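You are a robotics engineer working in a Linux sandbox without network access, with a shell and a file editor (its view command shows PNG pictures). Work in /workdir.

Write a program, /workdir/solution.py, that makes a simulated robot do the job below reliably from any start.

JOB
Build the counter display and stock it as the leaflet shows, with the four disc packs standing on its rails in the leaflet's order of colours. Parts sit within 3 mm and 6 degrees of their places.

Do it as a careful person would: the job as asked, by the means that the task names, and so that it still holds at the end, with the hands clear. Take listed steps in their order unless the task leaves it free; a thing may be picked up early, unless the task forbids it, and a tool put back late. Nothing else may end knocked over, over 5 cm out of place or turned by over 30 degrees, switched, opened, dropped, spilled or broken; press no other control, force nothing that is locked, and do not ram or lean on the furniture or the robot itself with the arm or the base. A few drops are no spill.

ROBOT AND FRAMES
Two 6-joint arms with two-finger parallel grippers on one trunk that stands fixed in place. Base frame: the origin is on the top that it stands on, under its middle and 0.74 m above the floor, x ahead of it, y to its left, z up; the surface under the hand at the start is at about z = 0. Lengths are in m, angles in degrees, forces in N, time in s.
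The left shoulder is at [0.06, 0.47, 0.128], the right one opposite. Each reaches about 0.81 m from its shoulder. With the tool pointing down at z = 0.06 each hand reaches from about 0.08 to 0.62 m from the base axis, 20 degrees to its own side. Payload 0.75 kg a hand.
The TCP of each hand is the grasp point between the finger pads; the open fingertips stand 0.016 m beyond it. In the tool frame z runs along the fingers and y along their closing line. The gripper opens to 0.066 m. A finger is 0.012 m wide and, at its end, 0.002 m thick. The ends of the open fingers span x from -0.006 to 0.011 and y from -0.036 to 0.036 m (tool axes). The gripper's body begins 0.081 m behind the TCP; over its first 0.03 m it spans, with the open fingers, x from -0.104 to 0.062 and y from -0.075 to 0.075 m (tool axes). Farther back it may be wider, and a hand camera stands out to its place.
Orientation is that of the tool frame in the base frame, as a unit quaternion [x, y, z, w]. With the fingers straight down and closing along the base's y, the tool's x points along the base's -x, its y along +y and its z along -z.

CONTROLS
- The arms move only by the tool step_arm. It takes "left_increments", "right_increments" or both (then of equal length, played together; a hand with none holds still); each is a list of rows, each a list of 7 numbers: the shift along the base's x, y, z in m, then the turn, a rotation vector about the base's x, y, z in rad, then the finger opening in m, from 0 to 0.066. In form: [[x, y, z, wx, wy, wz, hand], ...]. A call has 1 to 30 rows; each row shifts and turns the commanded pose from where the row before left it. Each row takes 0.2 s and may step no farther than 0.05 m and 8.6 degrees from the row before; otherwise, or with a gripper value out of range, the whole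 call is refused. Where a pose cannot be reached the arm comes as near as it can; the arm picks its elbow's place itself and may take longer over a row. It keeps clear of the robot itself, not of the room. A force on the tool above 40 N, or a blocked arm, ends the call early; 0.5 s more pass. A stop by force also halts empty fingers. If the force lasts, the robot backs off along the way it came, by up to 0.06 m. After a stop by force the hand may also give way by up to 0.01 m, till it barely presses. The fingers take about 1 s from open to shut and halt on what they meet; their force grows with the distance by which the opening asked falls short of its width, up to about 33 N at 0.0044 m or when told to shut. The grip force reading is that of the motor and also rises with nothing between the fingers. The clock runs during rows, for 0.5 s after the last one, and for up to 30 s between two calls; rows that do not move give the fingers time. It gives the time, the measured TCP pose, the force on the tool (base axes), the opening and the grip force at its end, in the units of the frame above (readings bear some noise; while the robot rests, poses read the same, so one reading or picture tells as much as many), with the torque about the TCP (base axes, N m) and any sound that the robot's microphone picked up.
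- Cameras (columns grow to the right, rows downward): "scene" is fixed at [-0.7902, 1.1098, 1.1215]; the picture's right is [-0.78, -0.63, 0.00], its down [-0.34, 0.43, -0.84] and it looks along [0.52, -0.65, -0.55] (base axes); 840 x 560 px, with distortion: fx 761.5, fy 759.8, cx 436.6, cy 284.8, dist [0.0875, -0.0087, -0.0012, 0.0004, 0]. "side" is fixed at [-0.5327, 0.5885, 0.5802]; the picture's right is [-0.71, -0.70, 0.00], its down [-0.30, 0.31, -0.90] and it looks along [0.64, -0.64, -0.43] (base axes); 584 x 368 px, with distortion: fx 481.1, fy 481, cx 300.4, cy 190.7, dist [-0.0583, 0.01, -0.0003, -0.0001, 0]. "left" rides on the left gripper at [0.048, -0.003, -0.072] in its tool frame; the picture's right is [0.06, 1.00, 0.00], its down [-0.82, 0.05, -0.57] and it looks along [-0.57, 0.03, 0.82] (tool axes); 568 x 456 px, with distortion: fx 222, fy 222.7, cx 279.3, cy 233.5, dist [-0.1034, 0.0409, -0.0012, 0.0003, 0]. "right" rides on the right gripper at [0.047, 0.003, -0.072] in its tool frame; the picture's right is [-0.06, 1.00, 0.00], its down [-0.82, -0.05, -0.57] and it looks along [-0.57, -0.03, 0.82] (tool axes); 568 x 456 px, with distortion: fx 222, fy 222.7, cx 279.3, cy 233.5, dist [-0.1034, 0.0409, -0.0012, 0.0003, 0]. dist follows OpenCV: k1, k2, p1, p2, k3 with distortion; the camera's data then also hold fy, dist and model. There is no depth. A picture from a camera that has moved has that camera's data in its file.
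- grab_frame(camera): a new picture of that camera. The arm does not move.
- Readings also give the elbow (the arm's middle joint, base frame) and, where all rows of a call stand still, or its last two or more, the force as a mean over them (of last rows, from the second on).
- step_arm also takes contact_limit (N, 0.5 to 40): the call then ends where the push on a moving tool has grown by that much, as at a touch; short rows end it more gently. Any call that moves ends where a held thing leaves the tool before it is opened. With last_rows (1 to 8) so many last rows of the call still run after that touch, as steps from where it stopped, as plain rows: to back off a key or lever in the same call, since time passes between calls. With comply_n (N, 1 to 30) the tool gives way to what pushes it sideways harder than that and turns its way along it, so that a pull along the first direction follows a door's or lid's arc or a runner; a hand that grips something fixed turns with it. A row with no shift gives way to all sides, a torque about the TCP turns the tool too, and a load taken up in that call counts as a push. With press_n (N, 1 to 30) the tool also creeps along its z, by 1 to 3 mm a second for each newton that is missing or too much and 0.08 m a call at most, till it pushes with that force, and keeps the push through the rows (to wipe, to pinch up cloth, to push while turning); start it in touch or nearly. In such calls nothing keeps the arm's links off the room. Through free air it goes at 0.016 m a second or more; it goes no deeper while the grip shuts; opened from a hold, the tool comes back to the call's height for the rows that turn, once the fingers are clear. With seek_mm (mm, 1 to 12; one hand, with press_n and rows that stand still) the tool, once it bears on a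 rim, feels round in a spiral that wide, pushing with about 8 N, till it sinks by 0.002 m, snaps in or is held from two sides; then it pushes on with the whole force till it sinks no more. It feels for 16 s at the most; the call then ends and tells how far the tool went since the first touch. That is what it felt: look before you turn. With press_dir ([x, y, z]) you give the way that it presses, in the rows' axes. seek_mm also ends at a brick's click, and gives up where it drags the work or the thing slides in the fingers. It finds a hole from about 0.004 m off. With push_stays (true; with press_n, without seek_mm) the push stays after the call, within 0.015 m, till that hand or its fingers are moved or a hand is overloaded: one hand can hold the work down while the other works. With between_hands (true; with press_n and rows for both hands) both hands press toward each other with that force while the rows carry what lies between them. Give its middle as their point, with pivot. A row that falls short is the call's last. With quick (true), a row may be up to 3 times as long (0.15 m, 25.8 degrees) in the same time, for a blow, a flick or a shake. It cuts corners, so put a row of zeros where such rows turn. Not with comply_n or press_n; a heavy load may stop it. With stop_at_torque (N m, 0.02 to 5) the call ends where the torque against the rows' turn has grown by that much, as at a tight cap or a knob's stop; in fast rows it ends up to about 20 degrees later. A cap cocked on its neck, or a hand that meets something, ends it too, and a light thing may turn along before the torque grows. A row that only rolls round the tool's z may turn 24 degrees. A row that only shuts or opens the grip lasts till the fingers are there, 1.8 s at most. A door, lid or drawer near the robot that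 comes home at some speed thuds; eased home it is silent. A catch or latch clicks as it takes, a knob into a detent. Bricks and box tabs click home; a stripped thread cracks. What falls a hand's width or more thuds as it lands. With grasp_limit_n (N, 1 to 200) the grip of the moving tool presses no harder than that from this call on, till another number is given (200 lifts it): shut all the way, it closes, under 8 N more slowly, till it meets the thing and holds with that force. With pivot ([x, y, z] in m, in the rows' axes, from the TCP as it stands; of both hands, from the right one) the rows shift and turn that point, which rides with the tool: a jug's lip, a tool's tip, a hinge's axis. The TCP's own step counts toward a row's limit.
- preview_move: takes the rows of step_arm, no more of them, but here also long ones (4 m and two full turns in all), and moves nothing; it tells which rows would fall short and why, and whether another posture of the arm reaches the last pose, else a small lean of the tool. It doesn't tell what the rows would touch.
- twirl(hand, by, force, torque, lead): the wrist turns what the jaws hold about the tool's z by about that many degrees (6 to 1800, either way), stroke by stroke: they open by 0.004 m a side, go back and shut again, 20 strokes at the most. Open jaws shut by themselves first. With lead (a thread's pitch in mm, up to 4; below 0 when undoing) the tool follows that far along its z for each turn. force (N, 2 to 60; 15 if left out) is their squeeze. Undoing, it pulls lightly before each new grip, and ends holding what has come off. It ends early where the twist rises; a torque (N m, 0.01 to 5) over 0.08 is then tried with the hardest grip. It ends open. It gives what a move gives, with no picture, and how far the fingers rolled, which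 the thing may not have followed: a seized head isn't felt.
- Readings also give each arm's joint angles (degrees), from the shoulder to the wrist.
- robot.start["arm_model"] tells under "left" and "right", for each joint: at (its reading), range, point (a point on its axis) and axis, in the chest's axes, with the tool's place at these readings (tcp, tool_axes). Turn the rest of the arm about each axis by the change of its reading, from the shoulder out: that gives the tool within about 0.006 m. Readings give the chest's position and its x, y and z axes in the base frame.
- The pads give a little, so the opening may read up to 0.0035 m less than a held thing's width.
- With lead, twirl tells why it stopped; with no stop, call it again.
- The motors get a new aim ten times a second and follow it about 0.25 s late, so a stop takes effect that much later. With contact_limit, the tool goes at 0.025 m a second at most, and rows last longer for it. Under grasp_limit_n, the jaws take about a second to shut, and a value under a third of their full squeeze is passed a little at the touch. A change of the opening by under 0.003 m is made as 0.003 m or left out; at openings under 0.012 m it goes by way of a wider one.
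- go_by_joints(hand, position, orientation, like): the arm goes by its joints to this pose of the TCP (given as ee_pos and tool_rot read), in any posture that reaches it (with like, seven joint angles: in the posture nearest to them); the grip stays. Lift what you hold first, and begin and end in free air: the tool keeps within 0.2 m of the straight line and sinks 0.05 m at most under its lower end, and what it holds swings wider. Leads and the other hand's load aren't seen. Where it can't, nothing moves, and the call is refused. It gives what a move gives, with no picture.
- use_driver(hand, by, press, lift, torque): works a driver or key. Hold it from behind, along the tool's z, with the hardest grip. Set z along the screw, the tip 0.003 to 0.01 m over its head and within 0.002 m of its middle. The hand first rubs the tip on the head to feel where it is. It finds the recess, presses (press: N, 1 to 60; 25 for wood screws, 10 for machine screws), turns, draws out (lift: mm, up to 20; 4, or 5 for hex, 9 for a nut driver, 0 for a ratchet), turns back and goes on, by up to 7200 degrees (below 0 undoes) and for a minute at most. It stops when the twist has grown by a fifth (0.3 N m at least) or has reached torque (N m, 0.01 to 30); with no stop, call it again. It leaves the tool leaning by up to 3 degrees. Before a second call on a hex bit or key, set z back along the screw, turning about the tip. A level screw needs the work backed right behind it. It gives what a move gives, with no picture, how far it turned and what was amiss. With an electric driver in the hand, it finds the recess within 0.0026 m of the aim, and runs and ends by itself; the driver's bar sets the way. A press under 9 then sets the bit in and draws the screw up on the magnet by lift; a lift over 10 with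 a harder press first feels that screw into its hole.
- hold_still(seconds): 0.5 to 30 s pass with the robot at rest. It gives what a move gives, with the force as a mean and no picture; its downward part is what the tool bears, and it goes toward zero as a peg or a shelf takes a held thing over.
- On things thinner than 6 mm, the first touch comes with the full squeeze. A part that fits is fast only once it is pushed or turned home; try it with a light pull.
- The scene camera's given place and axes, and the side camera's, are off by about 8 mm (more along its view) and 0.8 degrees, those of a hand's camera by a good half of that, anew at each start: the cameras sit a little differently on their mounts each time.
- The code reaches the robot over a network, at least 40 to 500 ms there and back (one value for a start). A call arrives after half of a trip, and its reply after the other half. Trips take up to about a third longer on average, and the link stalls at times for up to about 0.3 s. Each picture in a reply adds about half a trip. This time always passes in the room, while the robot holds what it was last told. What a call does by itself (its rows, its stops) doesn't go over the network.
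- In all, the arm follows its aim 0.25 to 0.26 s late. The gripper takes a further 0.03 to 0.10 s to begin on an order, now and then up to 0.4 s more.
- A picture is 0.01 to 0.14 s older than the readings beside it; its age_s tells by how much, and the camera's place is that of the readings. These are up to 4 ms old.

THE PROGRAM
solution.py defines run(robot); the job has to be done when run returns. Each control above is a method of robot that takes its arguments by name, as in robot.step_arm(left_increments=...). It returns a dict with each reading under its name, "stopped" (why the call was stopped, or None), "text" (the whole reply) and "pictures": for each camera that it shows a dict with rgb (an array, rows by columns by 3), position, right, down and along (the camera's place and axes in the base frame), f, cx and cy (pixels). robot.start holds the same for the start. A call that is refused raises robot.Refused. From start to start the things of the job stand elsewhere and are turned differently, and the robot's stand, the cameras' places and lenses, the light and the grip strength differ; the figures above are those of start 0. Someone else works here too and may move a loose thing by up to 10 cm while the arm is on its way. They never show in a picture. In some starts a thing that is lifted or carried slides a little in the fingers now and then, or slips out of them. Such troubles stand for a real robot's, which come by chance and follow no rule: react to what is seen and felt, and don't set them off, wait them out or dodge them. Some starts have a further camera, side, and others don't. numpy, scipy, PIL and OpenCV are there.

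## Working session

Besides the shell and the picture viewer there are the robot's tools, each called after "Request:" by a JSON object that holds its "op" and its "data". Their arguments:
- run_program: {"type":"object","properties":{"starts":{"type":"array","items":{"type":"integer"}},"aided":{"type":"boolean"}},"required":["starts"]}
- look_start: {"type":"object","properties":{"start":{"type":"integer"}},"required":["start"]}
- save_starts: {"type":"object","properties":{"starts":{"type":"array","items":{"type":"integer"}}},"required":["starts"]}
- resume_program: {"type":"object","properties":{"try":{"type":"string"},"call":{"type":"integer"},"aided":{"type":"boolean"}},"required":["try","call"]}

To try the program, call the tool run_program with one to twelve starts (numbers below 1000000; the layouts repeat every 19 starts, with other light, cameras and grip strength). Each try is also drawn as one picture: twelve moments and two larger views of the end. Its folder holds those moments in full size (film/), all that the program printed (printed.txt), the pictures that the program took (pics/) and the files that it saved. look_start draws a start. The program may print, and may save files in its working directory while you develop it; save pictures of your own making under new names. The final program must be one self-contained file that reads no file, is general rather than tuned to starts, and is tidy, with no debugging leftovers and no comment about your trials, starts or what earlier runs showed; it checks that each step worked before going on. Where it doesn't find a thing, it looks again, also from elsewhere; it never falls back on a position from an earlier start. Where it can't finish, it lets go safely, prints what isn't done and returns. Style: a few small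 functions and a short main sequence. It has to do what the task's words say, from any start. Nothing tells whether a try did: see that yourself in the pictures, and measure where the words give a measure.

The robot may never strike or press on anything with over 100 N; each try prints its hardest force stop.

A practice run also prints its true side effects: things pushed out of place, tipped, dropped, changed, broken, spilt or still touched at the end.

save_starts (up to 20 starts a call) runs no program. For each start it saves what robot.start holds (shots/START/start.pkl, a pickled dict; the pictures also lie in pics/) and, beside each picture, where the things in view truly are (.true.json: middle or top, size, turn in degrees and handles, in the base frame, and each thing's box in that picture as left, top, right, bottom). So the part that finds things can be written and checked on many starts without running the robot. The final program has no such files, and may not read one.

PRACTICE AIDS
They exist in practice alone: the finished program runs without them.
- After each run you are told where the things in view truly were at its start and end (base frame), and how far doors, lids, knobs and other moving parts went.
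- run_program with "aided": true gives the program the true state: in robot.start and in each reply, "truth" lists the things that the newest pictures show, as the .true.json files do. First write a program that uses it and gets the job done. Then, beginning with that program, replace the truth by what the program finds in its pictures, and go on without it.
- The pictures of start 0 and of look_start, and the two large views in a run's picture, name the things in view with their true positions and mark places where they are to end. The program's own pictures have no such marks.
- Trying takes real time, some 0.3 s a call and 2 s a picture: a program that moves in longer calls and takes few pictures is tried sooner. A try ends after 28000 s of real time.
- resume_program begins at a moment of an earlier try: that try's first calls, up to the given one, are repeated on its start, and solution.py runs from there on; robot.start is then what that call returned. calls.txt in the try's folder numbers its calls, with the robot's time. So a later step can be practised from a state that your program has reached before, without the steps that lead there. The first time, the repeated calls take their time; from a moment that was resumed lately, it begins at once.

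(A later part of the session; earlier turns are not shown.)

Request:
{"op": "run_program", "data": {"starts": [19,20,21,22,23,24,25,28,30,31,33,37]}}

```text
start 19: the program ran to its end; ended at 324 s after 97 calls; force stops 0; side effects: none; picture: runs/011_start19/film.png
truly, at the start (base frame, m): display base middle [0.238, 0.05, 0.011], turned -8.0 degrees; display side middle [0.351, 0.307, 0.069], turned -78.0 degrees; display side middle [0.363, 0.254, 0.069], turned -78.0 degrees; price tag middle [0.369, 0.202, 0.025], turned -78.0 degrees; header sign middle [0.215, 0.281, 0.035], turned -114.0 degrees; beaded rail middle [0.216, -0.246, 0.019], turned -86.0 degrees; beaded rail middle [0.268, -0.243, 0.019], turned -86.0 degrees; disc pack middle [0.269, -0.428, 0.035], turned -85.0 degrees; disc pack middle [0.04, -0.27, 0.035], turned 2.0 degrees; disc pack middle [0.1, -0.127, 0.035], turned -86.0 degrees; disc pack middle [0.425, -0.46, 0.035], turned -72.0 degrees; pack rest middle [0.37, -0.245, 0.007], turned -90.0 degrees; rail rest middle [0.241, -0.244, 0.011], turned -86.0 degrees; parts rack middle [0.358, 0.252, 0.01], turned -78.0 degrees; leaflet middle [0.569, -0.002, 0.133], turned -90.0 degrees; sign rest middle [0.215, 0.281, 0.008], turned -114.0 degrees
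truly, at the end (base frame, m): display base middle [0.238, 0.05, 0.011], turned -8.0 degrees; display side middle [0.351, 0.307, 0.069], turned -78.0 degrees; display side middle [0.363, 0.254, 0.069], turned -78.0 degrees; price tag middle [0.369, 0.202, 0.025], turned -78.0 degrees; header sign middle [0.215, 0.281, 0.035], turned -114.0 degrees; beaded rail middle [0.216, -0.246, 0.019], turned -86.0 degrees; beaded rail middle [0.268, -0.243, 0.019], turned -86.0 degrees; disc pack middle [0.269, -0.428, 0.035], turned -85.0 degrees; disc pack middle [0.04, -0.27, 0.035], turned 2.0 degrees; disc pack middle [0.1, -0.127, 0.035], turned -86.0 degrees; disc pack middle [0.425, -0.46, 0.035], turned -72.0 degrees; sign rest middle [0.215, 0.281, 0.008], turned -114.0 degrees; rail rest middle [0.241, -0.244, 0.011], turned -86.0 degrees; parts rack middle [0.358, 0.252, 0.01], turned -78.0 degrees; pack rest middle [0.37, -0.245, 0.007], turned -90.0 degrees; clamp bar middle [0.215, -0.67, 0.016], turned -90.0 degrees

start 20: the program ran to its end; ended at 325 s after 96 calls; force stops 0; side effects: none; picture: runs/011_start20/film.png
truly, at the start (base frame, m): display base middle [0.259, 0.025, 0.011], turned -150.0 degrees; display side middle [0.365, 0.308, 0.069], turned -96.0 degrees; display side middle [0.359, 0.253, 0.069], turned -96.0 degrees; price tag middle [0.349, 0.202, 0.025], turned -96.0 degrees; header sign middle [0.236, 0.276, 0.035], turned -68.0 degrees; beaded rail middle [0.222, -0.29, 0.019], turned -88.0 degrees; beaded rail middle [0.274, -0.288, 0.019], turned -88.0 degrees; disc pack middle [0.144, -0.235, 0.035], turned 148.0 degrees; disc pack middle [0.557, -0.246, 0.035], turned 27.0 degrees; disc pack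 middle [0.455, -0.377, 0.035], turned -99.0 degrees; disc pack middle [0.374, -0.215, 0.04], turned -87.0 degrees; pack rest middle [0.376, -0.242, 0.007], turned -87.0 degrees; rail rest middle [0.247, -0.289, 0.011], turned -88.0 degrees; parts rack middle [0.354, 0.254, 0.01], turned -96.0 degrees; sign rest middle [0.236, 0.276, 0.008], turned -68.0 degrees; leaflet middle [0.548, 0.022, 0.133], turned -88.0 degrees
truly, at the end (base frame, m): display base middle [0.259, 0.025, 0.011], turned -150.0 degrees; display side middle [0.365, 0.308, 0.069], turned -96.0 degrees; display side middle [0.359, 0.253, 0.069], turned -96.0 degrees; price tag middle [0.349, 0.202, 0.025], turned -96.0 degrees; header sign middle [0.236, 0.276, 0.035], turned -68.0 degrees; beaded rail middle [0.222, -0.29, 0.019], turned -88.0 degrees; beaded rail middle [0.274, -0.288, 0.019], turned -88.0 degrees; disc pack middle [0.144, -0.235, 0.035], turned 148.0 degrees; disc pack middle [0.557, -0.246, 0.035], turned 27.0 degrees; disc pack middle [0.455, -0.377, 0.035], turned -99.0 degrees; disc pack middle [0.374, -0.215, 0.04], turned -87.0 degrees; rail rest middle [0.247, -0.289, 0.011], turned -88.0 degrees; sign rest middle [0.236, 0.276, 0.008], turned -68.0 degrees; parts rack middle [0.354, 0.254, 0.01], turned -96.0 degrees; pack rest middle [0.376, -0.242, 0.007], turned -87.0 degrees; clamp bar middle [0.215, -0.67, 0.016], turned -90.0 degrees

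start 21: the program crashed; ended at 0 s after 1 calls; force stops 0; side effects: none; picture: runs/011_start21/film.png
truly, at the start (base frame, m): display base middle [0.308, 0.02, 0.011], turned -90.0 degrees; display side middle [0.388, 0.349, 0.069], turned -112.0 degrees; display side middle [0.367, 0.298, 0.069], turned -112.0 degrees; price tag middle [0.343, 0.252, 0.025], turned -112.0 degrees; header sign middle [0.156, 0.218, 0.035], turned -88.0 degrees; beaded rail middle [0.146, -0.258, 0.019], turned -72.0 degrees; beaded rail middle [0.195, -0.243, 0.019], turned -72.0 degrees; disc pack middle [0.168, -0.042, 0.035], turned 126.0 degrees; disc pack middle [0.412, 0.006, 0.035], turned -13.0 degrees; disc pack middle [0.501, -0.388, 0.035], turned 21.0 degrees; disc pack middle [0.37, -0.154, 0.041], turned 60.0 degrees; parts rack middle [0.363, 0.3, 0.01], turned -112.0 degrees; pack rest middle [0.375, -0.241, 0.007], turned -87.0 degrees; leaflet middle [0.56, 0.058, 0.133], turned -91.0 degrees; sign rest middle [0.156, 0.218, 0.008], turned -88.0 degrees; rail rest middle [0.17, -0.251, 0.011], turned -72.0 degrees
truly, at the end (base frame, m): display base middle [0.308, 0.02, 0.011], turned -90.0 degrees; display side middle [0.388, 0.349, 0.069], turned -112.0 degrees; display side middle [0.367, 0.298, 0.069], turned -112.0 degrees; price tag middle [0.343, 0.252, 0.025], turned -112.0 degrees; header sign middle [0.156, 0.218, 0.035], turned -88.0 degrees; beaded rail middle [0.146, -0.258, 0.019], turned -72.0 degrees; beaded rail middle [0.195, -0.243, 0.019], turned -72.0 degrees; disc pack middle [0.168, -0.042, 0.035], turned 126.0 degrees; disc pack middle [0.412, 0.006, 0.035], turned -13.0 degrees; disc pack middle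 [0.501, -0.388, 0.035], turned 21.0 degrees; disc pack middle [0.37, -0.154, 0.041], turned 60.0 degrees; parts rack middle [0.363, 0.3, 0.01], turned -112.0 degrees; pack rest middle [0.375, -0.241, 0.007], turned -87.0 degrees; leaflet middle [0.56, 0.058, 0.133], turned -91.0 degrees; sign rest middle [0.156, 0.218, 0.008], turned -88.0 degrees; rail rest middle [0.17, -0.251, 0.011], turned -72.0 degrees
Traceback (most recent call last):
  File "solution.py", line 13, in run
    park(R,-1)
    ~~~~^^^^^^
  File "solution.py", line 12, in <lambda>
    park=lambda a,sg: a.travel(np.array([-15.*sg,-22,105,0,97,0]),UN)
                      ~~~~~~~~^^^^^^^^^^^^^^^^^^^^^^^^^^^^^^^^^^^^^^^
  File "/workdir/dev/main.py", line 525, in travel
    self.follow(self.route(self.joints, goal, [t for t in things if t is not self.load],
    ~~~~~~~~~~~^^^^^^^^^^^^^^^^^^^^^^^^^^^^^^^^^^^^^^^^^^^^^^^^^^^^^^^^^^^^^^^^^^^^^^^^^
  File "/workdir/dev/main.py", line 481, in follow
    self.drive(aims, speed, rest)
    ~~~~~~~~~~^^^^^^^^^^^^^^^^^^^
  File "/workdir/dev/main.py", line 468, in drive
    reply = self.robot.step_arm(**{self.name + "_increments": np.array(rows[i:i + 30]).tolist()})
  File "/workdir/dev/rec.py", line 9, in f
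    r=getattr(s.r,name)(**k); s.n+=1
Refused: 0.0661 is not a number from 0 to 0.066

start 22: the program ran to its end; ended at 353 s after 97 calls; force stops 0; side effects: none; picture: runs/011_start22/film.png
truly, at the start (base frame, m): display base middle [0.279, 0.02, 0.011], turned -87.0 degrees; display side middle [0.377, 0.349, 0.069], turned -112.0 degrees; display side middle [0.356, 0.299, 0.069], turned -112.0 degrees; price tag middle [0.332, 0.252, 0.025], turned -112.0 degrees; header sign middle [0.218, 0.317, 0.035], turned -79.0 degrees; beaded rail middle [0.202, -0.274, 0.019], turned -99.0 degrees; beaded rail middle [0.253, -0.282, 0.019], turned -99.0 degrees; disc pack middle [0.266, -0.454, 0.035], turned 14.0 degrees; disc pack middle [0.419, -0.07, 0.035], turned -156.0 degrees; disc pack middle [0.435, -0.38, 0.035], turned -19.0 degrees; disc pack middle [0.132, -0.017, 0.035], turned -140.0 degrees; parts rack middle [0.352, 0.301, 0.01], turned -112.0 degrees; leaflet middle [0.566, 0.034, 0.133], turned -87.0 degrees; pack rest middle [0.37, -0.245, 0.007], turned -90.0 degrees; sign rest middle [0.218, 0.317, 0.008], turned -79.0 degrees; rail rest middle [0.227, -0.278, 0.011], turned -99.0 degrees
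truly, at the end (base frame, m): display base middle [0.279, 0.02, 0.011], turned -87.0 degrees; display side middle [0.377, 0.349, 0.069], turned -112.0 degrees; display side middle [0.356, 0.299, 0.069], turned -112.0 degrees; price tag middle [0.332, 0.252, 0.025], turned -112.0 degrees; header sign middle [0.218, 0.317, 0.035], turned -79.0 degrees; beaded rail middle [0.202, -0.274, 0.019], turned -99.0 degrees; beaded rail middle [0.253, -0.282, 0.019], turned -99.0 degrees; disc pack middle [0.266, -0.454, 0.035], turned 14.0 degrees; disc pack middle [0.419, -0.07, 0.035], turned -156.0 degrees; disc pack middle [0.435, -0.38, 0.035], turned -19.0 degrees; disc pack middle [0.132, -0.017, 0.035], turned -140.0 degrees; sign rest middle [0.218, 0.317, 0.008], turned -79.0 degrees; rail rest middle [0.227, -0.278, 0.011], turned -99.0 degrees; parts rack middle [0.352, 0.301, 0.01], turned -112.0 degrees; pack rest middle [0.37, -0.245, 0.007], turned -90.0 degrees; clamp bar middle [0.215, -0.67, 0.016], turned -90.0 degrees

start 23: the program ran to its end; ended at 324 s after 97 calls; force stops 0; side effects: none; picture: runs/011_start23/film.png
truly, at the start (base frame, m): display base middle [0.35, 0.019, 0.011], turned -101.0 degrees; display side middle [0.394, 0.35, 0.069], turned -88.0 degrees; display side middle [0.396, 0.295, 0.069], turned -88.0 degrees; price tag middle [0.393, 0.243, 0.025], turned -88.0 degrees; header sign middle [0.247, 0.332, 0.035], turned -125.0 degrees; beaded rail middle [0.162, -0.224, 0.019], turned -91.0 degrees; beaded rail middle [0.214, -0.225, 0.019], turned -91.0 degrees; disc pack middle [0.46, -0.367, 0.035], turned 92.0 degrees; disc pack middle [0.187, 0.125, 0.035], turned 45.0 degrees; disc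 pack middle [0.283, -0.432, 0.035], turned -101.0 degrees; disc pack middle [0.214, 0.024, 0.035], turned -24.0 degrees; leaflet middle [0.559, -0.019, 0.133], turned -89.0 degrees; rail rest middle [0.187, -0.225, 0.011], turned -91.0 degrees; pack rest middle [0.37, -0.245, 0.007], turned -90.0 degrees; sign rest middle [0.247, 0.332, 0.008], turned -125.0 degrees; parts rack middle [0.391, 0.294, 0.01], turned -88.0 degrees
truly, at the end (base frame, m): display base middle [0.35, 0.019, 0.011], turned -101.0 degrees; display side middle [0.394, 0.35, 0.069], turned -88.0 degrees; display side middle [0.396, 0.295, 0.069], turned -88.0 degrees; price tag middle [0.393, 0.243, 0.025], turned -88.0 degrees; header sign middle [0.247, 0.332, 0.035], turned -125.0 degrees; beaded rail middle [0.162, -0.224, 0.019], turned -91.0 degrees; beaded rail middle [0.214, -0.225, 0.019], turned -91.0 degrees; disc pack middle [0.46, -0.367, 0.035], turned 92.0 degrees; disc pack middle [0.187, 0.125, 0.035], turned 45.0 degrees; disc pack middle [0.283, -0.432, 0.035], turned -101.0 degrees; disc pack middle [0.214, 0.024, 0.035], turned -24.0 degrees; sign rest middle [0.247, 0.332, 0.008], turned -125.0 degrees; parts rack middle [0.391, 0.294, 0.01], turned -88.0 degrees; rail rest middle [0.187, -0.225, 0.011], turned -91.0 degrees; pack rest middle [0.37, -0.245, 0.007], turned -90.0 degrees; clamp bar middle [0.215, -0.67, 0.016], turned -90.0 degrees

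start 24: the program ran to its end; ended at 338 s after 97 calls; force stops 0; side effects: none; picture: runs/011_start24/film.png
truly, at the start (base frame, m): display base middle [0.236, -0.027, 0.011], turned -92.0 degrees; display side middle [0.409, 0.286, 0.069], turned -80.0 degrees; display side middle [0.418, 0.232, 0.069], turned -80.0 degrees; price tag middle [0.422, 0.18, 0.025], turned -80.0 degrees; header sign middle [0.256, 0.268, 0.035], turned -79.0 degrees; beaded rail middle [0.194, -0.277, 0.019], turned -108.0 degrees; beaded rail middle [0.243, -0.293, 0.019], turned -108.0 degrees; disc pack middle [0.485, -0.327, 0.035], turned 146.0 degrees; disc pack middle [0.41, -0.405, 0.035], turned 141.0 degrees; disc pack middle [0.394, -0.061, 0.035], turned -28.0 degrees; disc pack middle [0.36, 0.054, 0.035], turned -44.0 degrees; pack rest middle [0.394, -0.276, 0.007], turned -85.0 degrees; parts rack middle [0.414, 0.231, 0.01], turned -80.0 degrees; sign rest middle [0.256, 0.268, 0.008], turned -79.0 degrees; rail rest middle [0.218, -0.285, 0.011], turned -108.0 degrees; leaflet middle [0.619, -0.03, 0.133], turned -90.0 degrees
truly, at the end (base frame, m): display base middle [0.236, -0.027, 0.011], turned -92.0 degrees; display side middle [0.409, 0.286, 0.069], turned -80.0 degrees; display side middle [0.418, 0.232, 0.069], turned -80.0 degrees; price tag middle [0.422, 0.18, 0.025], turned -80.0 degrees; header sign middle [0.256, 0.268, 0.035], turned -79.0 degrees; beaded rail middle [0.194, -0.277, 0.019], turned -108.0 degrees; beaded rail middle [0.243, -0.293, 0.019], turned -108.0 degrees; disc pack middle [0.485, -0.327, 0.035], turned 146.0 degrees; disc pack middle [0.41, -0.405, 0.035], turned 141.0 degrees;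 disc pack middle [0.394, -0.061, 0.035], turned -28.0 degrees; disc pack middle [0.36, 0.054, 0.035], turned -44.0 degrees; rail rest middle [0.218, -0.285, 0.011], turned -108.0 degrees; sign rest middle [0.256, 0.268, 0.008], turned -79.0 degrees; pack rest middle [0.394, -0.276, 0.007], turned -85.0 degrees; parts rack middle [0.414, 0.231, 0.01], turned -80.0 degrees; clamp bar middle [0.265, -0.72, 0.016], turned -90.0 degrees

start 25: the program ran to its end; ended at 329 s after 98 calls; force stops 0; side effects: none; picture: runs/011_start25/film.png
truly, at the start (base frame, m): display base middle [0.411, -0.016, 0.011], turned 98.0 degrees; display side middle [0.396, 0.262, 0.069], turned -85.0 degrees; display side middle [0.401, 0.207, 0.069], turned -85.0 degrees; price tag middle [0.401, 0.155, 0.025], turned -85.0 degrees; header sign middle [0.262, 0.244, 0.035], turned -97.0 degrees; beaded rail middle [0.279, -0.35, 0.019], turned -80.0 degrees; beaded rail middle [0.33, -0.341, 0.019], turned -80.0 degrees; disc pack middle [0.412, -0.518, 0.035], turned -6.0 degrees; disc pack middle [0.221, -0.147, 0.035], turned 15.0 degrees; disc pack middle [0.539, -0.376, 0.035], turned -21.0 degrees; disc pack middle [0.117, -0.284, 0.035], turned -57.0 degrees; parts rack middle [0.396, 0.207, 0.01], turned -85.0 degrees; pack rest middle [0.42, -0.295, 0.007], turned -90.0 degrees; rail rest middle [0.304, -0.346, 0.011], turned -80.0 degrees; sign rest middle [0.262, 0.244, 0.008], turned -97.0 degrees; leaflet middle [0.621, -0.005, 0.133], turned -88.0 degrees
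truly, at the end (base frame, m): display base middle [0.411, -0.016, 0.011], turned 98.0 degrees; display side middle [0.396, 0.262, 0.069], turned -85.0 degrees; display side middle [0.401, 0.207, 0.069], turned -85.0 degrees; price tag middle [0.401, 0.155, 0.025], turned -85.0 degrees; header sign middle [0.262, 0.244, 0.035], turned -97.0 degrees; beaded rail middle [0.279, -0.35, 0.019], turned -80.0 degrees; beaded rail middle [0.33, -0.341, 0.019], turned -80.0 degrees; disc pack middle [0.412, -0.518, 0.035], turned -6.0 degrees; disc pack middle [0.221, -0.147, 0.035], turned 15.0 degrees; disc pack middle [0.539, -0.376, 0.035], turned -21.0 degrees; disc pack middle [0.117, -0.284, 0.035], turned -57.0 degrees; rail rest middle [0.304, -0.346, 0.011], turned -80.0 degrees; sign rest middle [0.262, 0.244, 0.008], turned -97.0 degrees; pack rest middle [0.42, -0.295, 0.007], turned -90.0 degrees; parts rack middle [0.396, 0.207, 0.01], turned -85.0 degrees; clamp bar middle [0.265, -0.72, 0.016], turned -90.0 degrees

start 28: the program ran to its end; ended at 341 s after 96 calls; force stops 0; side effects: none; picture: runs/011_start28/film.png
truly, at the start (base frame, m): display base middle [0.219, -0.027, 0.011], turned -146.0 degrees; display side middle [0.417, 0.304, 0.069], turned -86.0 degrees; display side middle [0.421, 0.249, 0.069], turned -86.0 degrees; price tag middle [0.42, 0.197, 0.025], turned -86.0 degrees; header sign middle [0.291, 0.272, 0.035], turned -66.0 degrees; beaded rail middle [0.264, -0.301, 0.019], turned -85.0 degrees; beaded rail middle [0.316, -0.297, 0.019], turned -85.0 degrees; disc pack middle [0.536, -0.453, 0.035], turned -123.0 degrees; disc pack middle [0.43, -0.065, 0.035], turned -136.0 degrees; disc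 pack middle [0.53, -0.378, 0.035], turned -73.0 degrees; disc pack middle [0.145, -0.229, 0.035], turned 8.0 degrees; parts rack middle [0.416, 0.249, 0.01], turned -86.0 degrees; sign rest middle [0.291, 0.272, 0.008], turned -66.0 degrees; rail rest middle [0.289, -0.299, 0.011], turned -85.0 degrees; leaflet middle [0.617, 0.02, 0.133], turned -88.0 degrees; pack rest middle [0.42, -0.295, 0.007], turned -90.0 degrees
truly, at the end (base frame, m): display base middle [0.219, -0.027, 0.011], turned -146.0 degrees; display side middle [0.417, 0.304, 0.069], turned -86.0 degrees; display side middle [0.421, 0.249, 0.069], turned -86.0 degrees; price tag middle [0.42, 0.197, 0.025], turned -86.0 degrees; header sign middle [0.291, 0.272, 0.035], turned -66.0 degrees; beaded rail middle [0.264, -0.301, 0.019], turned -85.0 degrees; beaded rail middle [0.316, -0.297, 0.019], turned -85.0 degrees; disc pack middle [0.536, -0.453, 0.035], turned -123.0 degrees; disc pack middle [0.43, -0.065, 0.035], turned -136.0 degrees; disc pack middle [0.53, -0.378, 0.035], turned -73.0 degrees; disc pack middle [0.145, -0.229, 0.035], turned 8.0 degrees; rail rest middle [0.289, -0.299, 0.011], turned -85.0 degrees; sign rest middle [0.291, 0.272, 0.008], turned -66.0 degrees; pack rest middle [0.42, -0.295, 0.007], turned -90.0 degrees; parts rack middle [0.416, 0.249, 0.01], turned -86.0 degrees; clamp bar middle [0.265, -0.72, 0.016], turned -90.0 degrees

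start 30: the program ran to its end; ended at 328 s after 97 calls; force stops 0; side effects: none; picture: runs/011_start30/film.png
truly, at the start (base frame, m): display base middle [0.245, 0.012, 0.011], turned 157.0 degrees; display side middle [0.34, 0.317, 0.069], turned -59.0 degrees; display side middle [0.368, 0.27, 0.069], turned -59.0 degrees; price tag middle [0.39, 0.222, 0.025], turned -59.0 degrees; header sign middle [0.211, 0.316, 0.035], turned -99.0 degrees; beaded rail middle [0.215, -0.245, 0.019], turned -90.0 degrees; beaded rail middle [0.267, -0.245, 0.019], turned -90.0 degrees; disc pack middle [0.467, -0.441, 0.035], turned 178.0 degrees; disc pack middle [0.487, -0.271, 0.035], turned 151.0 degrees; disc pack middle [0.318, -0.31, 0.035], turned 14.0 degrees; disc pack middle [0.114, -0.158, 0.035], turned 86.0 degrees; pack rest middle [0.37, -0.245, 0.007], turned -90.0 degrees; rail rest middle [0.24, -0.245, 0.011], turned -90.0 degrees; parts rack middle [0.364, 0.267, 0.01], turned -59.0 degrees; leaflet middle [0.556, 0.002, 0.133], turned -91.0 degrees; sign rest middle [0.211, 0.316, 0.008], turned -99.0 degrees
truly, at the end (base frame, m): display base middle [0.245, 0.012, 0.011], turned 157.0 degrees; display side middle [0.34, 0.317, 0.069], turned -59.0 degrees; display side middle [0.368, 0.27, 0.069], turned -59.0 degrees; price tag middle [0.39, 0.222, 0.025], turned -59.0 degrees; header sign middle [0.211, 0.316, 0.035], turned -99.0 degrees; beaded rail middle [0.215, -0.245, 0.019], turned -90.0 degrees; beaded rail middle [0.267, -0.245, 0.019], turned -90.0 degrees; disc pack middle [0.467, -0.441, 0.035], turned 178.0 degrees; disc pack middle [0.487, -0.271, 0.035], turned 151.0 degrees; disc pack middle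 [0.318, -0.31, 0.035], turned 14.0 degrees; disc pack middle [0.114, -0.158, 0.035], turned 86.0 degrees; sign rest middle [0.211, 0.316, 0.008], turned -99.0 degrees; rail rest middle [0.24, -0.245, 0.011], turned -90.0 degrees; parts rack middle [0.364, 0.267, 0.01], turned -59.0 degrees; pack rest middle [0.37, -0.245, 0.007], turned -90.0 degrees; clamp bar middle [0.215, -0.67, 0.016], turned -90.0 degrees

start 31: the program ran to its end; ended at 321 s after 98 calls; force stops 0; side effects: none; picture: runs/011_start31/film.png
truly, at the start (base frame, m): display base middle [0.252, 0.024, 0.011], turned -3.0 degrees; display side middle [0.411, 0.274, 0.069], turned -93.0 degrees; display side middle [0.408, 0.219, 0.069], turned -93.0 degrees; price tag middle [0.4, 0.168, 0.025], turned -93.0 degrees; header sign middle [0.209, 0.25, 0.035], turned -99.0 degrees; beaded rail middle [0.191, -0.204, 0.019], turned -119.0 degrees; beaded rail middle [0.236, -0.229, 0.019], turned -119.0 degrees; disc pack middle [0.5, -0.412, 0.035], turned -74.0 degrees; disc pack middle [0.504, -0.262, 0.035], turned 174.0 degrees; disc pack middle [0.383, -0.41, 0.035], turned -115.0 degrees; disc pack middle [0.417, -0.17, 0.04], turned -86.0 degrees; pack rest middle [0.42, -0.197, 0.007], turned -86.0 degrees; parts rack middle [0.403, 0.22, 0.01], turned -93.0 degrees; rail rest middle [0.213, -0.216, 0.011], turned -119.0 degrees; leaflet middle [0.592, 0.02, 0.133], turned -93.0 degrees; sign rest middle [0.209, 0.25, 0.008], turned -99.0 degrees
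truly, at the end (base frame, m): display base middle [0.252, 0.024, 0.011], turned -3.0 degrees; display side middle [0.411, 0.274, 0.069], turned -93.0 degrees; display side middle [0.408, 0.219, 0.069], turned -93.0 degrees; price tag middle [0.4, 0.168, 0.025], turned -93.0 degrees; header sign middle [0.209, 0.25, 0.035], turned -99.0 degrees; beaded rail middle [0.191, -0.204, 0.019], turned -119.0 degrees; beaded rail middle [0.236, -0.229, 0.019], turned -119.0 degrees; disc pack middle [0.5, -0.412, 0.035], turned -74.0 degrees; disc pack middle [0.504, -0.262, 0.035], turned 174.0 degrees; disc pack middle [0.383, -0.41, 0.035], turned -115.0 degrees; disc pack middle [0.417, -0.17, 0.04], turned -86.0 degrees; sign rest middle [0.209, 0.25, 0.008], turned -99.0 degrees; rail rest middle [0.213, -0.216, 0.011], turned -119.0 degrees; clamp bar middle [0.265, -0.67, 0.016], turned -90.0 degrees; punch carrier middle [0.16, -0.67, 0.017], turned -90.0 degrees; parts rest middle [0.14, -0.67, 0.006], turned -90.0 degrees

start 33: the program ran to its end; ended at 329 s after 96 calls; force stops 0; side effects: none; picture: runs/011_start33/film.png
truly, at the start (base frame, m): display base middle [0.338, 0.004, 0.011], turned -11.0 degrees; display side middle [0.392, 0.26, 0.069], turned -97.0 degrees; display side middle [0.385, 0.205, 0.069], turned -97.0 degrees; price tag middle [0.374, 0.154, 0.025], turned -97.0 degrees; header sign middle [0.23, 0.239, 0.035], turned -84.0 degrees; beaded rail middle [0.208, -0.22, 0.019], turned -86.0 degrees; beaded rail middle [0.26, -0.216, 0.019], turned -86.0 degrees; disc pack middle [0.347, -0.475, 0.035], turned 36.0 degrees; disc pack middle [0.361, -0.238, 0.035], turned 175.0 degrees; disc pack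 middle [0.536, -0.304, 0.035], turned -158.0 degrees; disc pack middle [0.556, -0.454, 0.035], turned -125.0 degrees; rail rest middle [0.233, -0.218, 0.011], turned -86.0 degrees; parts rack middle [0.38, 0.206, 0.01], turned -97.0 degrees; pack rest middle [0.413, -0.26, 0.007], turned -92.0 degrees; leaflet middle [0.605, 0.019, 0.133], turned -85.0 degrees; sign rest middle [0.23, 0.239, 0.008], turned -84.0 degrees
truly, at the end (base frame, m): display base middle [0.338, 0.004, 0.011], turned -11.0 degrees; display side middle [0.392, 0.26, 0.069], turned -97.0 degrees; display side middle [0.385, 0.205, 0.069], turned -97.0 degrees; price tag middle [0.374, 0.154, 0.025], turned -97.0 degrees; header sign middle [0.23, 0.239, 0.035], turned -84.0 degrees; beaded rail middle [0.208, -0.22, 0.019], turned -86.0 degrees; beaded rail middle [0.26, -0.216, 0.019], turned -86.0 degrees; disc pack middle [0.347, -0.475, 0.035], turned 36.0 degrees; disc pack middle [0.361, -0.238, 0.035], turned 175.0 degrees; disc pack middle [0.536, -0.304, 0.035], turned -158.0 degrees; disc pack middle [0.556, -0.454, 0.035], turned -125.0 degrees; sign rest middle [0.23, 0.239, 0.008], turned -84.0 degrees; rail rest middle [0.233, -0.218, 0.011], turned -86.0 degrees; pack rest middle [0.413, -0.26, 0.007], turned -92.0 degrees; parts rack middle [0.38, 0.206, 0.01], turned -97.0 degrees; clamp bar middle [0.265, -0.72, 0.016], turned -90.0 degrees
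  ! 80 None ["right hand out of reach, approached as far as the arm can: row 10 (row 10: the arm would meet the robot's body; short by 0.003 m and 4.0 degrees)"]
the right arm was stopped: None 29

start 37: the program ran to its end; ended at 327 s after 98 calls; force stops 0; side effects: none; picture: runs/011_start37/film.png
truly, at the start (base frame, m): display base middle [0.198, -0.03, 0.011], turned 101.0 degrees; display side middle [0.39, 0.228, 0.069], turned -83.0 degrees; display side middle [0.397, 0.174, 0.069], turned -83.0 degrees; price tag middle [0.398, 0.122, 0.025], turned -83.0 degrees; header sign middle [0.263, 0.251, 0.035], turned -85.0 degrees; beaded rail middle [0.23, -0.335, 0.019], turned -89.0 degrees; beaded rail middle [0.282, -0.334, 0.019], turned -89.0 degrees; disc pack middle [0.346, 0.035, 0.035], turned 50.0 degrees; disc pack middle [0.39, -0.071, 0.035], turned -88.0 degrees; disc pack middle [0.417, -0.486, 0.035], turned 137.0 degrees; disc pack middle [0.531, -0.409, 0.035], turned -49.0 degrees; pack rest middle [0.42, -0.295, 0.007], turned -90.0 degrees; parts rack middle [0.392, 0.173, 0.01], turned -83.0 degrees; rail rest middle [0.255, -0.334, 0.011], turned -89.0 degrees; sign rest middle [0.263, 0.251, 0.008], turned -85.0 degrees; leaflet middle [0.622, -0.037, 0.133], turned -91.0 degrees
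truly, at the end (base frame, m): display base middle [0.198, -0.03, 0.011], turned 101.0 degrees; display side middle [0.39, 0.228, 0.069], turned -83.0 degrees; display side middle [0.397, 0.174, 0.069], turned -83.0 degrees; price tag middle [0.398, 0.122, 0.025], turned -83.0 degrees; header sign middle [0.263, 0.251, 0.035], turned -85.0 degrees; beaded rail middle [0.23, -0.335, 0.019], turned -89.0 degrees; beaded rail middle [0.282, -0.334, 0.019], turned -89.0 degrees; disc pack middle [0.346, 0.035, 0.035], turned 50.0 degrees; disc pack middle [0.39, -0.071, 0.035], turned -88.0 degrees; disc pack middle [0.417, -0.486, 0.035], turned 137.0 degrees; disc pack middle [0.531, -0.409, 0.035], turned -49.0 degrees; rail rest middle [0.255, -0.334, 0.011], turned -89.0 degrees; sign rest middle [0.263, 0.251, 0.008], turned -85.0 degrees; pack rest middle [0.42, -0.295, 0.007], turned -90.0 degrees; clamp bar middle [0.265, -0.72, 0.016], turned -90.0 degrees; parts rack middle [0.392, 0.173, 0.01], turned -83.0 degrees
```

```bash
ls /workdir/runs
```

```text
002_start6
003_start0
004_start10
006_start10
007_start3
008_start3
009_start26
009_start3
010_start4
011_start19
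011_start20
011_start21
011_start22
011_start23
011_start24
011_start25
011_start28
011_start30
011_start31
011_start33
011_start37
```

```bash
cd /workdir && ls src dev runs && cat dev/build.sh && wc -l src/*.py && cat src/a_geom.py src/b_parts.py
```

```text
dev:
__pycache__
build.sh
dv.py
fake.py
geo.py
jl.py
main.py
maps.py
mont.py
plot.py
rec.py
rect.py
rv.py
t1.py
t2.py
t3.py
t4.py
tri.py
up.py
xlib.py
zoom.py

runs:
002_start6
003_start0
004_start10
006_start10
007_start3
008_start3
009_start26
009_start3
010_start4
011_start19
011_start20
011_start21
011_start22
011_start23
011_start24
011_start25
011_start28
011_start30
011_start31
011_start33
011_start37

src:
a_geom.py
b_parts.py
c_vision.py
d_kin.py
e_arm.py
#!/bin/sh
cat /workdir/src/[a-z]_*.py > /workdir/dev/main.py
  166 src/a_geom.py
   38 src/b_parts.py
  133 src/c_vision.py
   43 src/d_kin.py
  162 src/e_arm.py
  542 total
"""Builds the counter display and stocks it with the four disc packs."""
import itertools
import math

import cv2
import numpy as np
from scipy.optimize import least_squares
from scipy.spatial import ConvexHull
from scipy.spatial.transform import Rotation

MM = 0.001
DEG = math.pi / 180
RANDOM = np.random.default_rng(0)


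class Trouble(Exception):
    """A step did not work."""


# ---------------------------------------------------------------- poses

def pose(rotation=np.eye(3), place=(0, 0, 0)):
    T = np.eye(4)
    T[:3, :3], T[:3, 3] = rotation, place
    return T


def shift(x=0, y=0, z=0):
    """A shift in millimetres."""
    return pose(place=np.array([x, y, z]) * MM)


def turn(axis, degrees):
    i, j = {"x": (1, 2), "y": (2, 0), "z": (0, 1)}[axis]
    T = np.eye(4)
    T[i, i] = T[j, j] = math.cos(degrees * DEG)
    T[j, i] = math.sin(degrees * DEG)
    T[i, j] = -T[j, i]
    return T


def inv(T):
    return pose(T[:3, :3].T, -T[:3, :3].T @ T[:3, 3])


def carry(T, points):
    return points @ T[:3, :3].T + T[:3, 3]


def nudge(v):
    """The pose of a shift and a rotation vector."""
    return pose(Rotation.from_rotvec(v[3:]).as_matrix(), v[:3])


def offset(T):
    return np.r_[T[:3, 3], Rotation.from_matrix(T[:3, :3]).as_rotvec()]


def spread(*sizes):
    """Uncertainties along and about x, y and z, given in millimetres and degrees."""
    return np.array(sizes) * ([MM] * 3 + [DEG] * 3)


def unit(v):
    return v / np.maximum(np.linalg.norm(v, axis=-1, keepdims=True), 1e-12)


def heading(T):
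    return math.atan2(T[1, 0], T[0, 0]) / DEG


# ---------------------------------------------------------------- shapes

class Prism:
    """An anticlockwise outline with clockwise holes (mm), drawn out along the third of `axes`."""

    def __init__(self, axes, low, high, *loops):
        self.axes = ["xyz".index(a) for a in axes]
        self.low, self.high = low * MM, high * MM
        self.loops = [np.array(loop, float) * MM for loop in loops]
        self.a = np.vstack(self.loops)
        self.b = np.vstack([np.roll(loop, -1, 0) for loop in self.loops])

    def edges(self):
        """Each edge's ends, the normals of its two faces, and whether it only parts facets of a curve."""
        back = np.argsort(self.axes)
        for loop in self.loops:
            ahead = np.roll(loop, -1, 0)
            normals = np.c_[unit(ahead - loop)[:, ::-1] * [1, -1], np.zeros(len(loop))]
            for a, b, n, before in zip(loop, ahead, normals, np.roll(normals, 1, 0)):
                for z, up in ((self.low, -1.0), (self.high, 1.0)):
                    yield np.array([[*a, z], [*b, z], n, [0, 0, up]])[:, back], False
                yield np.array([[*a, self.low], [*a, self.high], n, before])[:, back], n @ before > 0.85

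    def inside(self, flat):
        x, y = flat[:, :1], flat[:, 1:2]
        (ax, ay), (bx, by) = self.a.T, self.b.T
        crossed = ((ay > y) != (by > y)) & (x < ax + (y - ay) * (bx - ax) / (by - ay + 1e-15))
        return crossed.sum(1) % 2 == 1

    def hides(self, points, eye):
        """Whether the line of sight to each point passes through the prism."""
        p, d = points[:, self.axes], (eye - points)[:, self.axes] + 1e-12
        box = np.array([[*self.a.min(0), self.low], [*self.a.max(0), self.high]])
        t = (box[:, None] - p) / d
        t0, t1 = np.maximum(t.min(0).max(1), 0), np.minimum(t.max(0).min(1), 1)
        hidden = t0 < t1
        start = (p + t0[:, None] * d)[hidden, :2] + 1e-7 * unit(d[hidden, :2])
        run = ((t1 - t0)[:, None] * d)[hidden, None, :2]
        side, to = self.b - self.a, self.a - start[:, None]
        cross = lambda u, v: u[..., 0] * v[..., 1] - u[..., 1] * v[..., 0]
        det = cross(run, side) + 1e-18
        along, across = cross(to, side) / det, cross(to, run) / det
        cut = ((along > 0) & (along < 1) & (across >= 0) & (across <= 1)).any(1)
        hidden[hidden] = cut | self.inside(start)
        return hidden

    def distance(self, points):
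        p = points[:, self.axes]
        side, to = self.b - self.a, p[:, None, :2] - self.a
        t = np.clip((to * side).sum(2) / (side * side).sum(1), 0, 1)
        flat = np.linalg.norm(to - t[..., None] * side, axis=2).min(1) * np.where(self.inside(p), -1, 1)
        deep = np.maximum(self.low - p[:, 2], p[:, 2] - self.high)
        return np.hypot(np.maximum(flat, 0), np.maximum(deep, 0)) + np.minimum(np.maximum(flat, deep), 0)


class Shape:
    """Prisms of one colour, with points spaced along their edges."""

    def __init__(self, colour, *prisms, step=2.0):
        self.colour, self.prisms = colour, prisms
        rows = []
        for prism in prisms:
            for (a, b, n1, n2), curved in prism.edges():
                count = max(1, round(np.linalg.norm(b - a) / (step * MM)))
                rows += [[*(a + (b - a) * (i + 0.5) / count), *unit(b - a), *n1, *n2, curved] for i in range(count)]
        rows = np.array(rows)
        rows = rows[self.distance(rows[:, :3] + 0.2 * MM * (rows[:, 6:9] + rows[:, 9:12])) > 0]
        self.points, self.along, self.n1, self.n2 = np.split(rows[:, :12], 4, 1)
        self.curved = rows[:, 12] > 0
        self.low, self.high = self.points.min(0), self.points.max(0)

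    def distance(self, points):
        return np.min([prism.distance(points) for prism in self.prisms], 0)

    def hides(self, points, eye):
        return np.any([prism.hides(points, eye) for prism in self.prisms], 0)


def box(x0, x1, y0, y1):
    return [(x0, y0), (x1, y0), (x1, y1), (x0, y1)]


def arc(x, y, radius, start=0, end=360, step=15):
    return [(x + radius * math.cos(a * DEG), y + radius * math.sin(a * DEG)) for a in np.arange(start, end, step)]


def notch(middle, width, top, bottom):
    """A notch with a flared mouth in an upper edge that runs from right to left."""
    right = [(width / 2 + 1.5, top), (width / 2, top - 3), (width / 2, bottom)]
    return [(middle + x, y) for x, y in right] + [(middle - x, y) for x, y in right[::-1]]


def hole(x, y, width, length):
    return box(x - width / 2, x + width / 2, y - length / 2, y + length / 2)[::-1]


def slab(axes, low, high, x0, x1, y0, y1, *holes):
    return Prism(axes, low, high, box(x0, x1, y0, y1), *holes)


def mirrored(half):
    """A symmetrical outline from its right half, given from the bottom up."""
    return half + [(-x, y) for x, y in half[::-1]]


# Parts have x along the display's length, y toward its back and z up. The base and the rack have
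# their origin on their top, and the sides and the tag have theirs where the tab begins.
BASE = Shape("walnut", Prism(
    "xyz", -22, 0,
    arc(112, 62, 8, 0, 91, 22.5) + arc(-112, 62, 8, 90, 181, 22.5)
    + arc(-112, -67, 8, 180, 271, 22.5) + arc(112, -67, 8, 270, 361, 22.5),
    hole(-97, 0, 9.6, 60.6), hole(97, 0, 9.6, 60.6), hole(0, -61.7, 16.6, 4.6)), step=3)
SIDE = Shape("beech", Prism(
    "yzx", -4.5, 4.5,
    [(-55, 0), (-30, 0), (-30, -12), (-28, -15), (28, -15), (30, -12), (30, 0), (65, 0), (65, 108), (61, 112)]
    + notch(50, 4.6, 112, 92) + [(39, 112), (35, 108), (35, 39), (28, 32)]
    + notch(14, 10.6, 32, 15) + notch(-34, 10.6, 32, 15) + [(-49, 32), (-55, 26)]))
RAIL = Shape("beech", Prism("yzx", -110, 110, arc(0, 0, 5, step=20)),
             *[Prism("yzx", 41.5 * i - 6.5, 41.5 * i + 6.5, arc(0, 0, 9, step=20)) for i in range(-2, 3)])
DISC = Shape(None, Prism("yzx", -10, 10, arc(0, 0, 35, step=7.5)))
SIGN = Shape("maroon", Prism("xzy", -2, 2, mirrored(
    [(97 - x, 14 - z) for x, z in notch(0, 9.8, 14, 0)] + [(112.5, 0), (115, 2.5), (115, 57.5), (112.5, 60)])))
TAG = Shape("oak", Prism("xzy", -2, 2, mirrored([(6.5, -15), (8, -12), (8, 0), (22, 0), (22, 26)])), step=1)
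RACK = Shape("beech", slab("xyz", -20, 0, -75, 75, -45, 45, hole(-55, 0, 10, 61), hole(0, 0, 10, 61),
                           hole(52, 0, 17, 5)), step=3)
SIGN_REST = Shape("beech", slab("xyz", 0, 16, -60, 60, -25, 25), step=3)
RAIL_REST = Shape("walnut", slab("xyz", 0, 5, -96, 96, -7, 7), *[
    Prism("yzx", x - 4, x + 4, mirrored([(45, 0), (45, 22), (32, 22), (32, 14), (20, 14), (20, 22)]))
    for x in (-100, 100)], step=3)
PACK_REST = Shape("beech", Prism("yzx", -105, 105, mirrored([(34, 0), (34, 13), (23, 13), (23, 4)])), step=4)
LEAFLET = Shape("paper", slab("xzy", 0, 2, -210, 210, 0, 297), step=6)
POLE = Shape(None, Prism("xyz", 0, 700, arc(0, 0, 55, step=30)), step=50)
```

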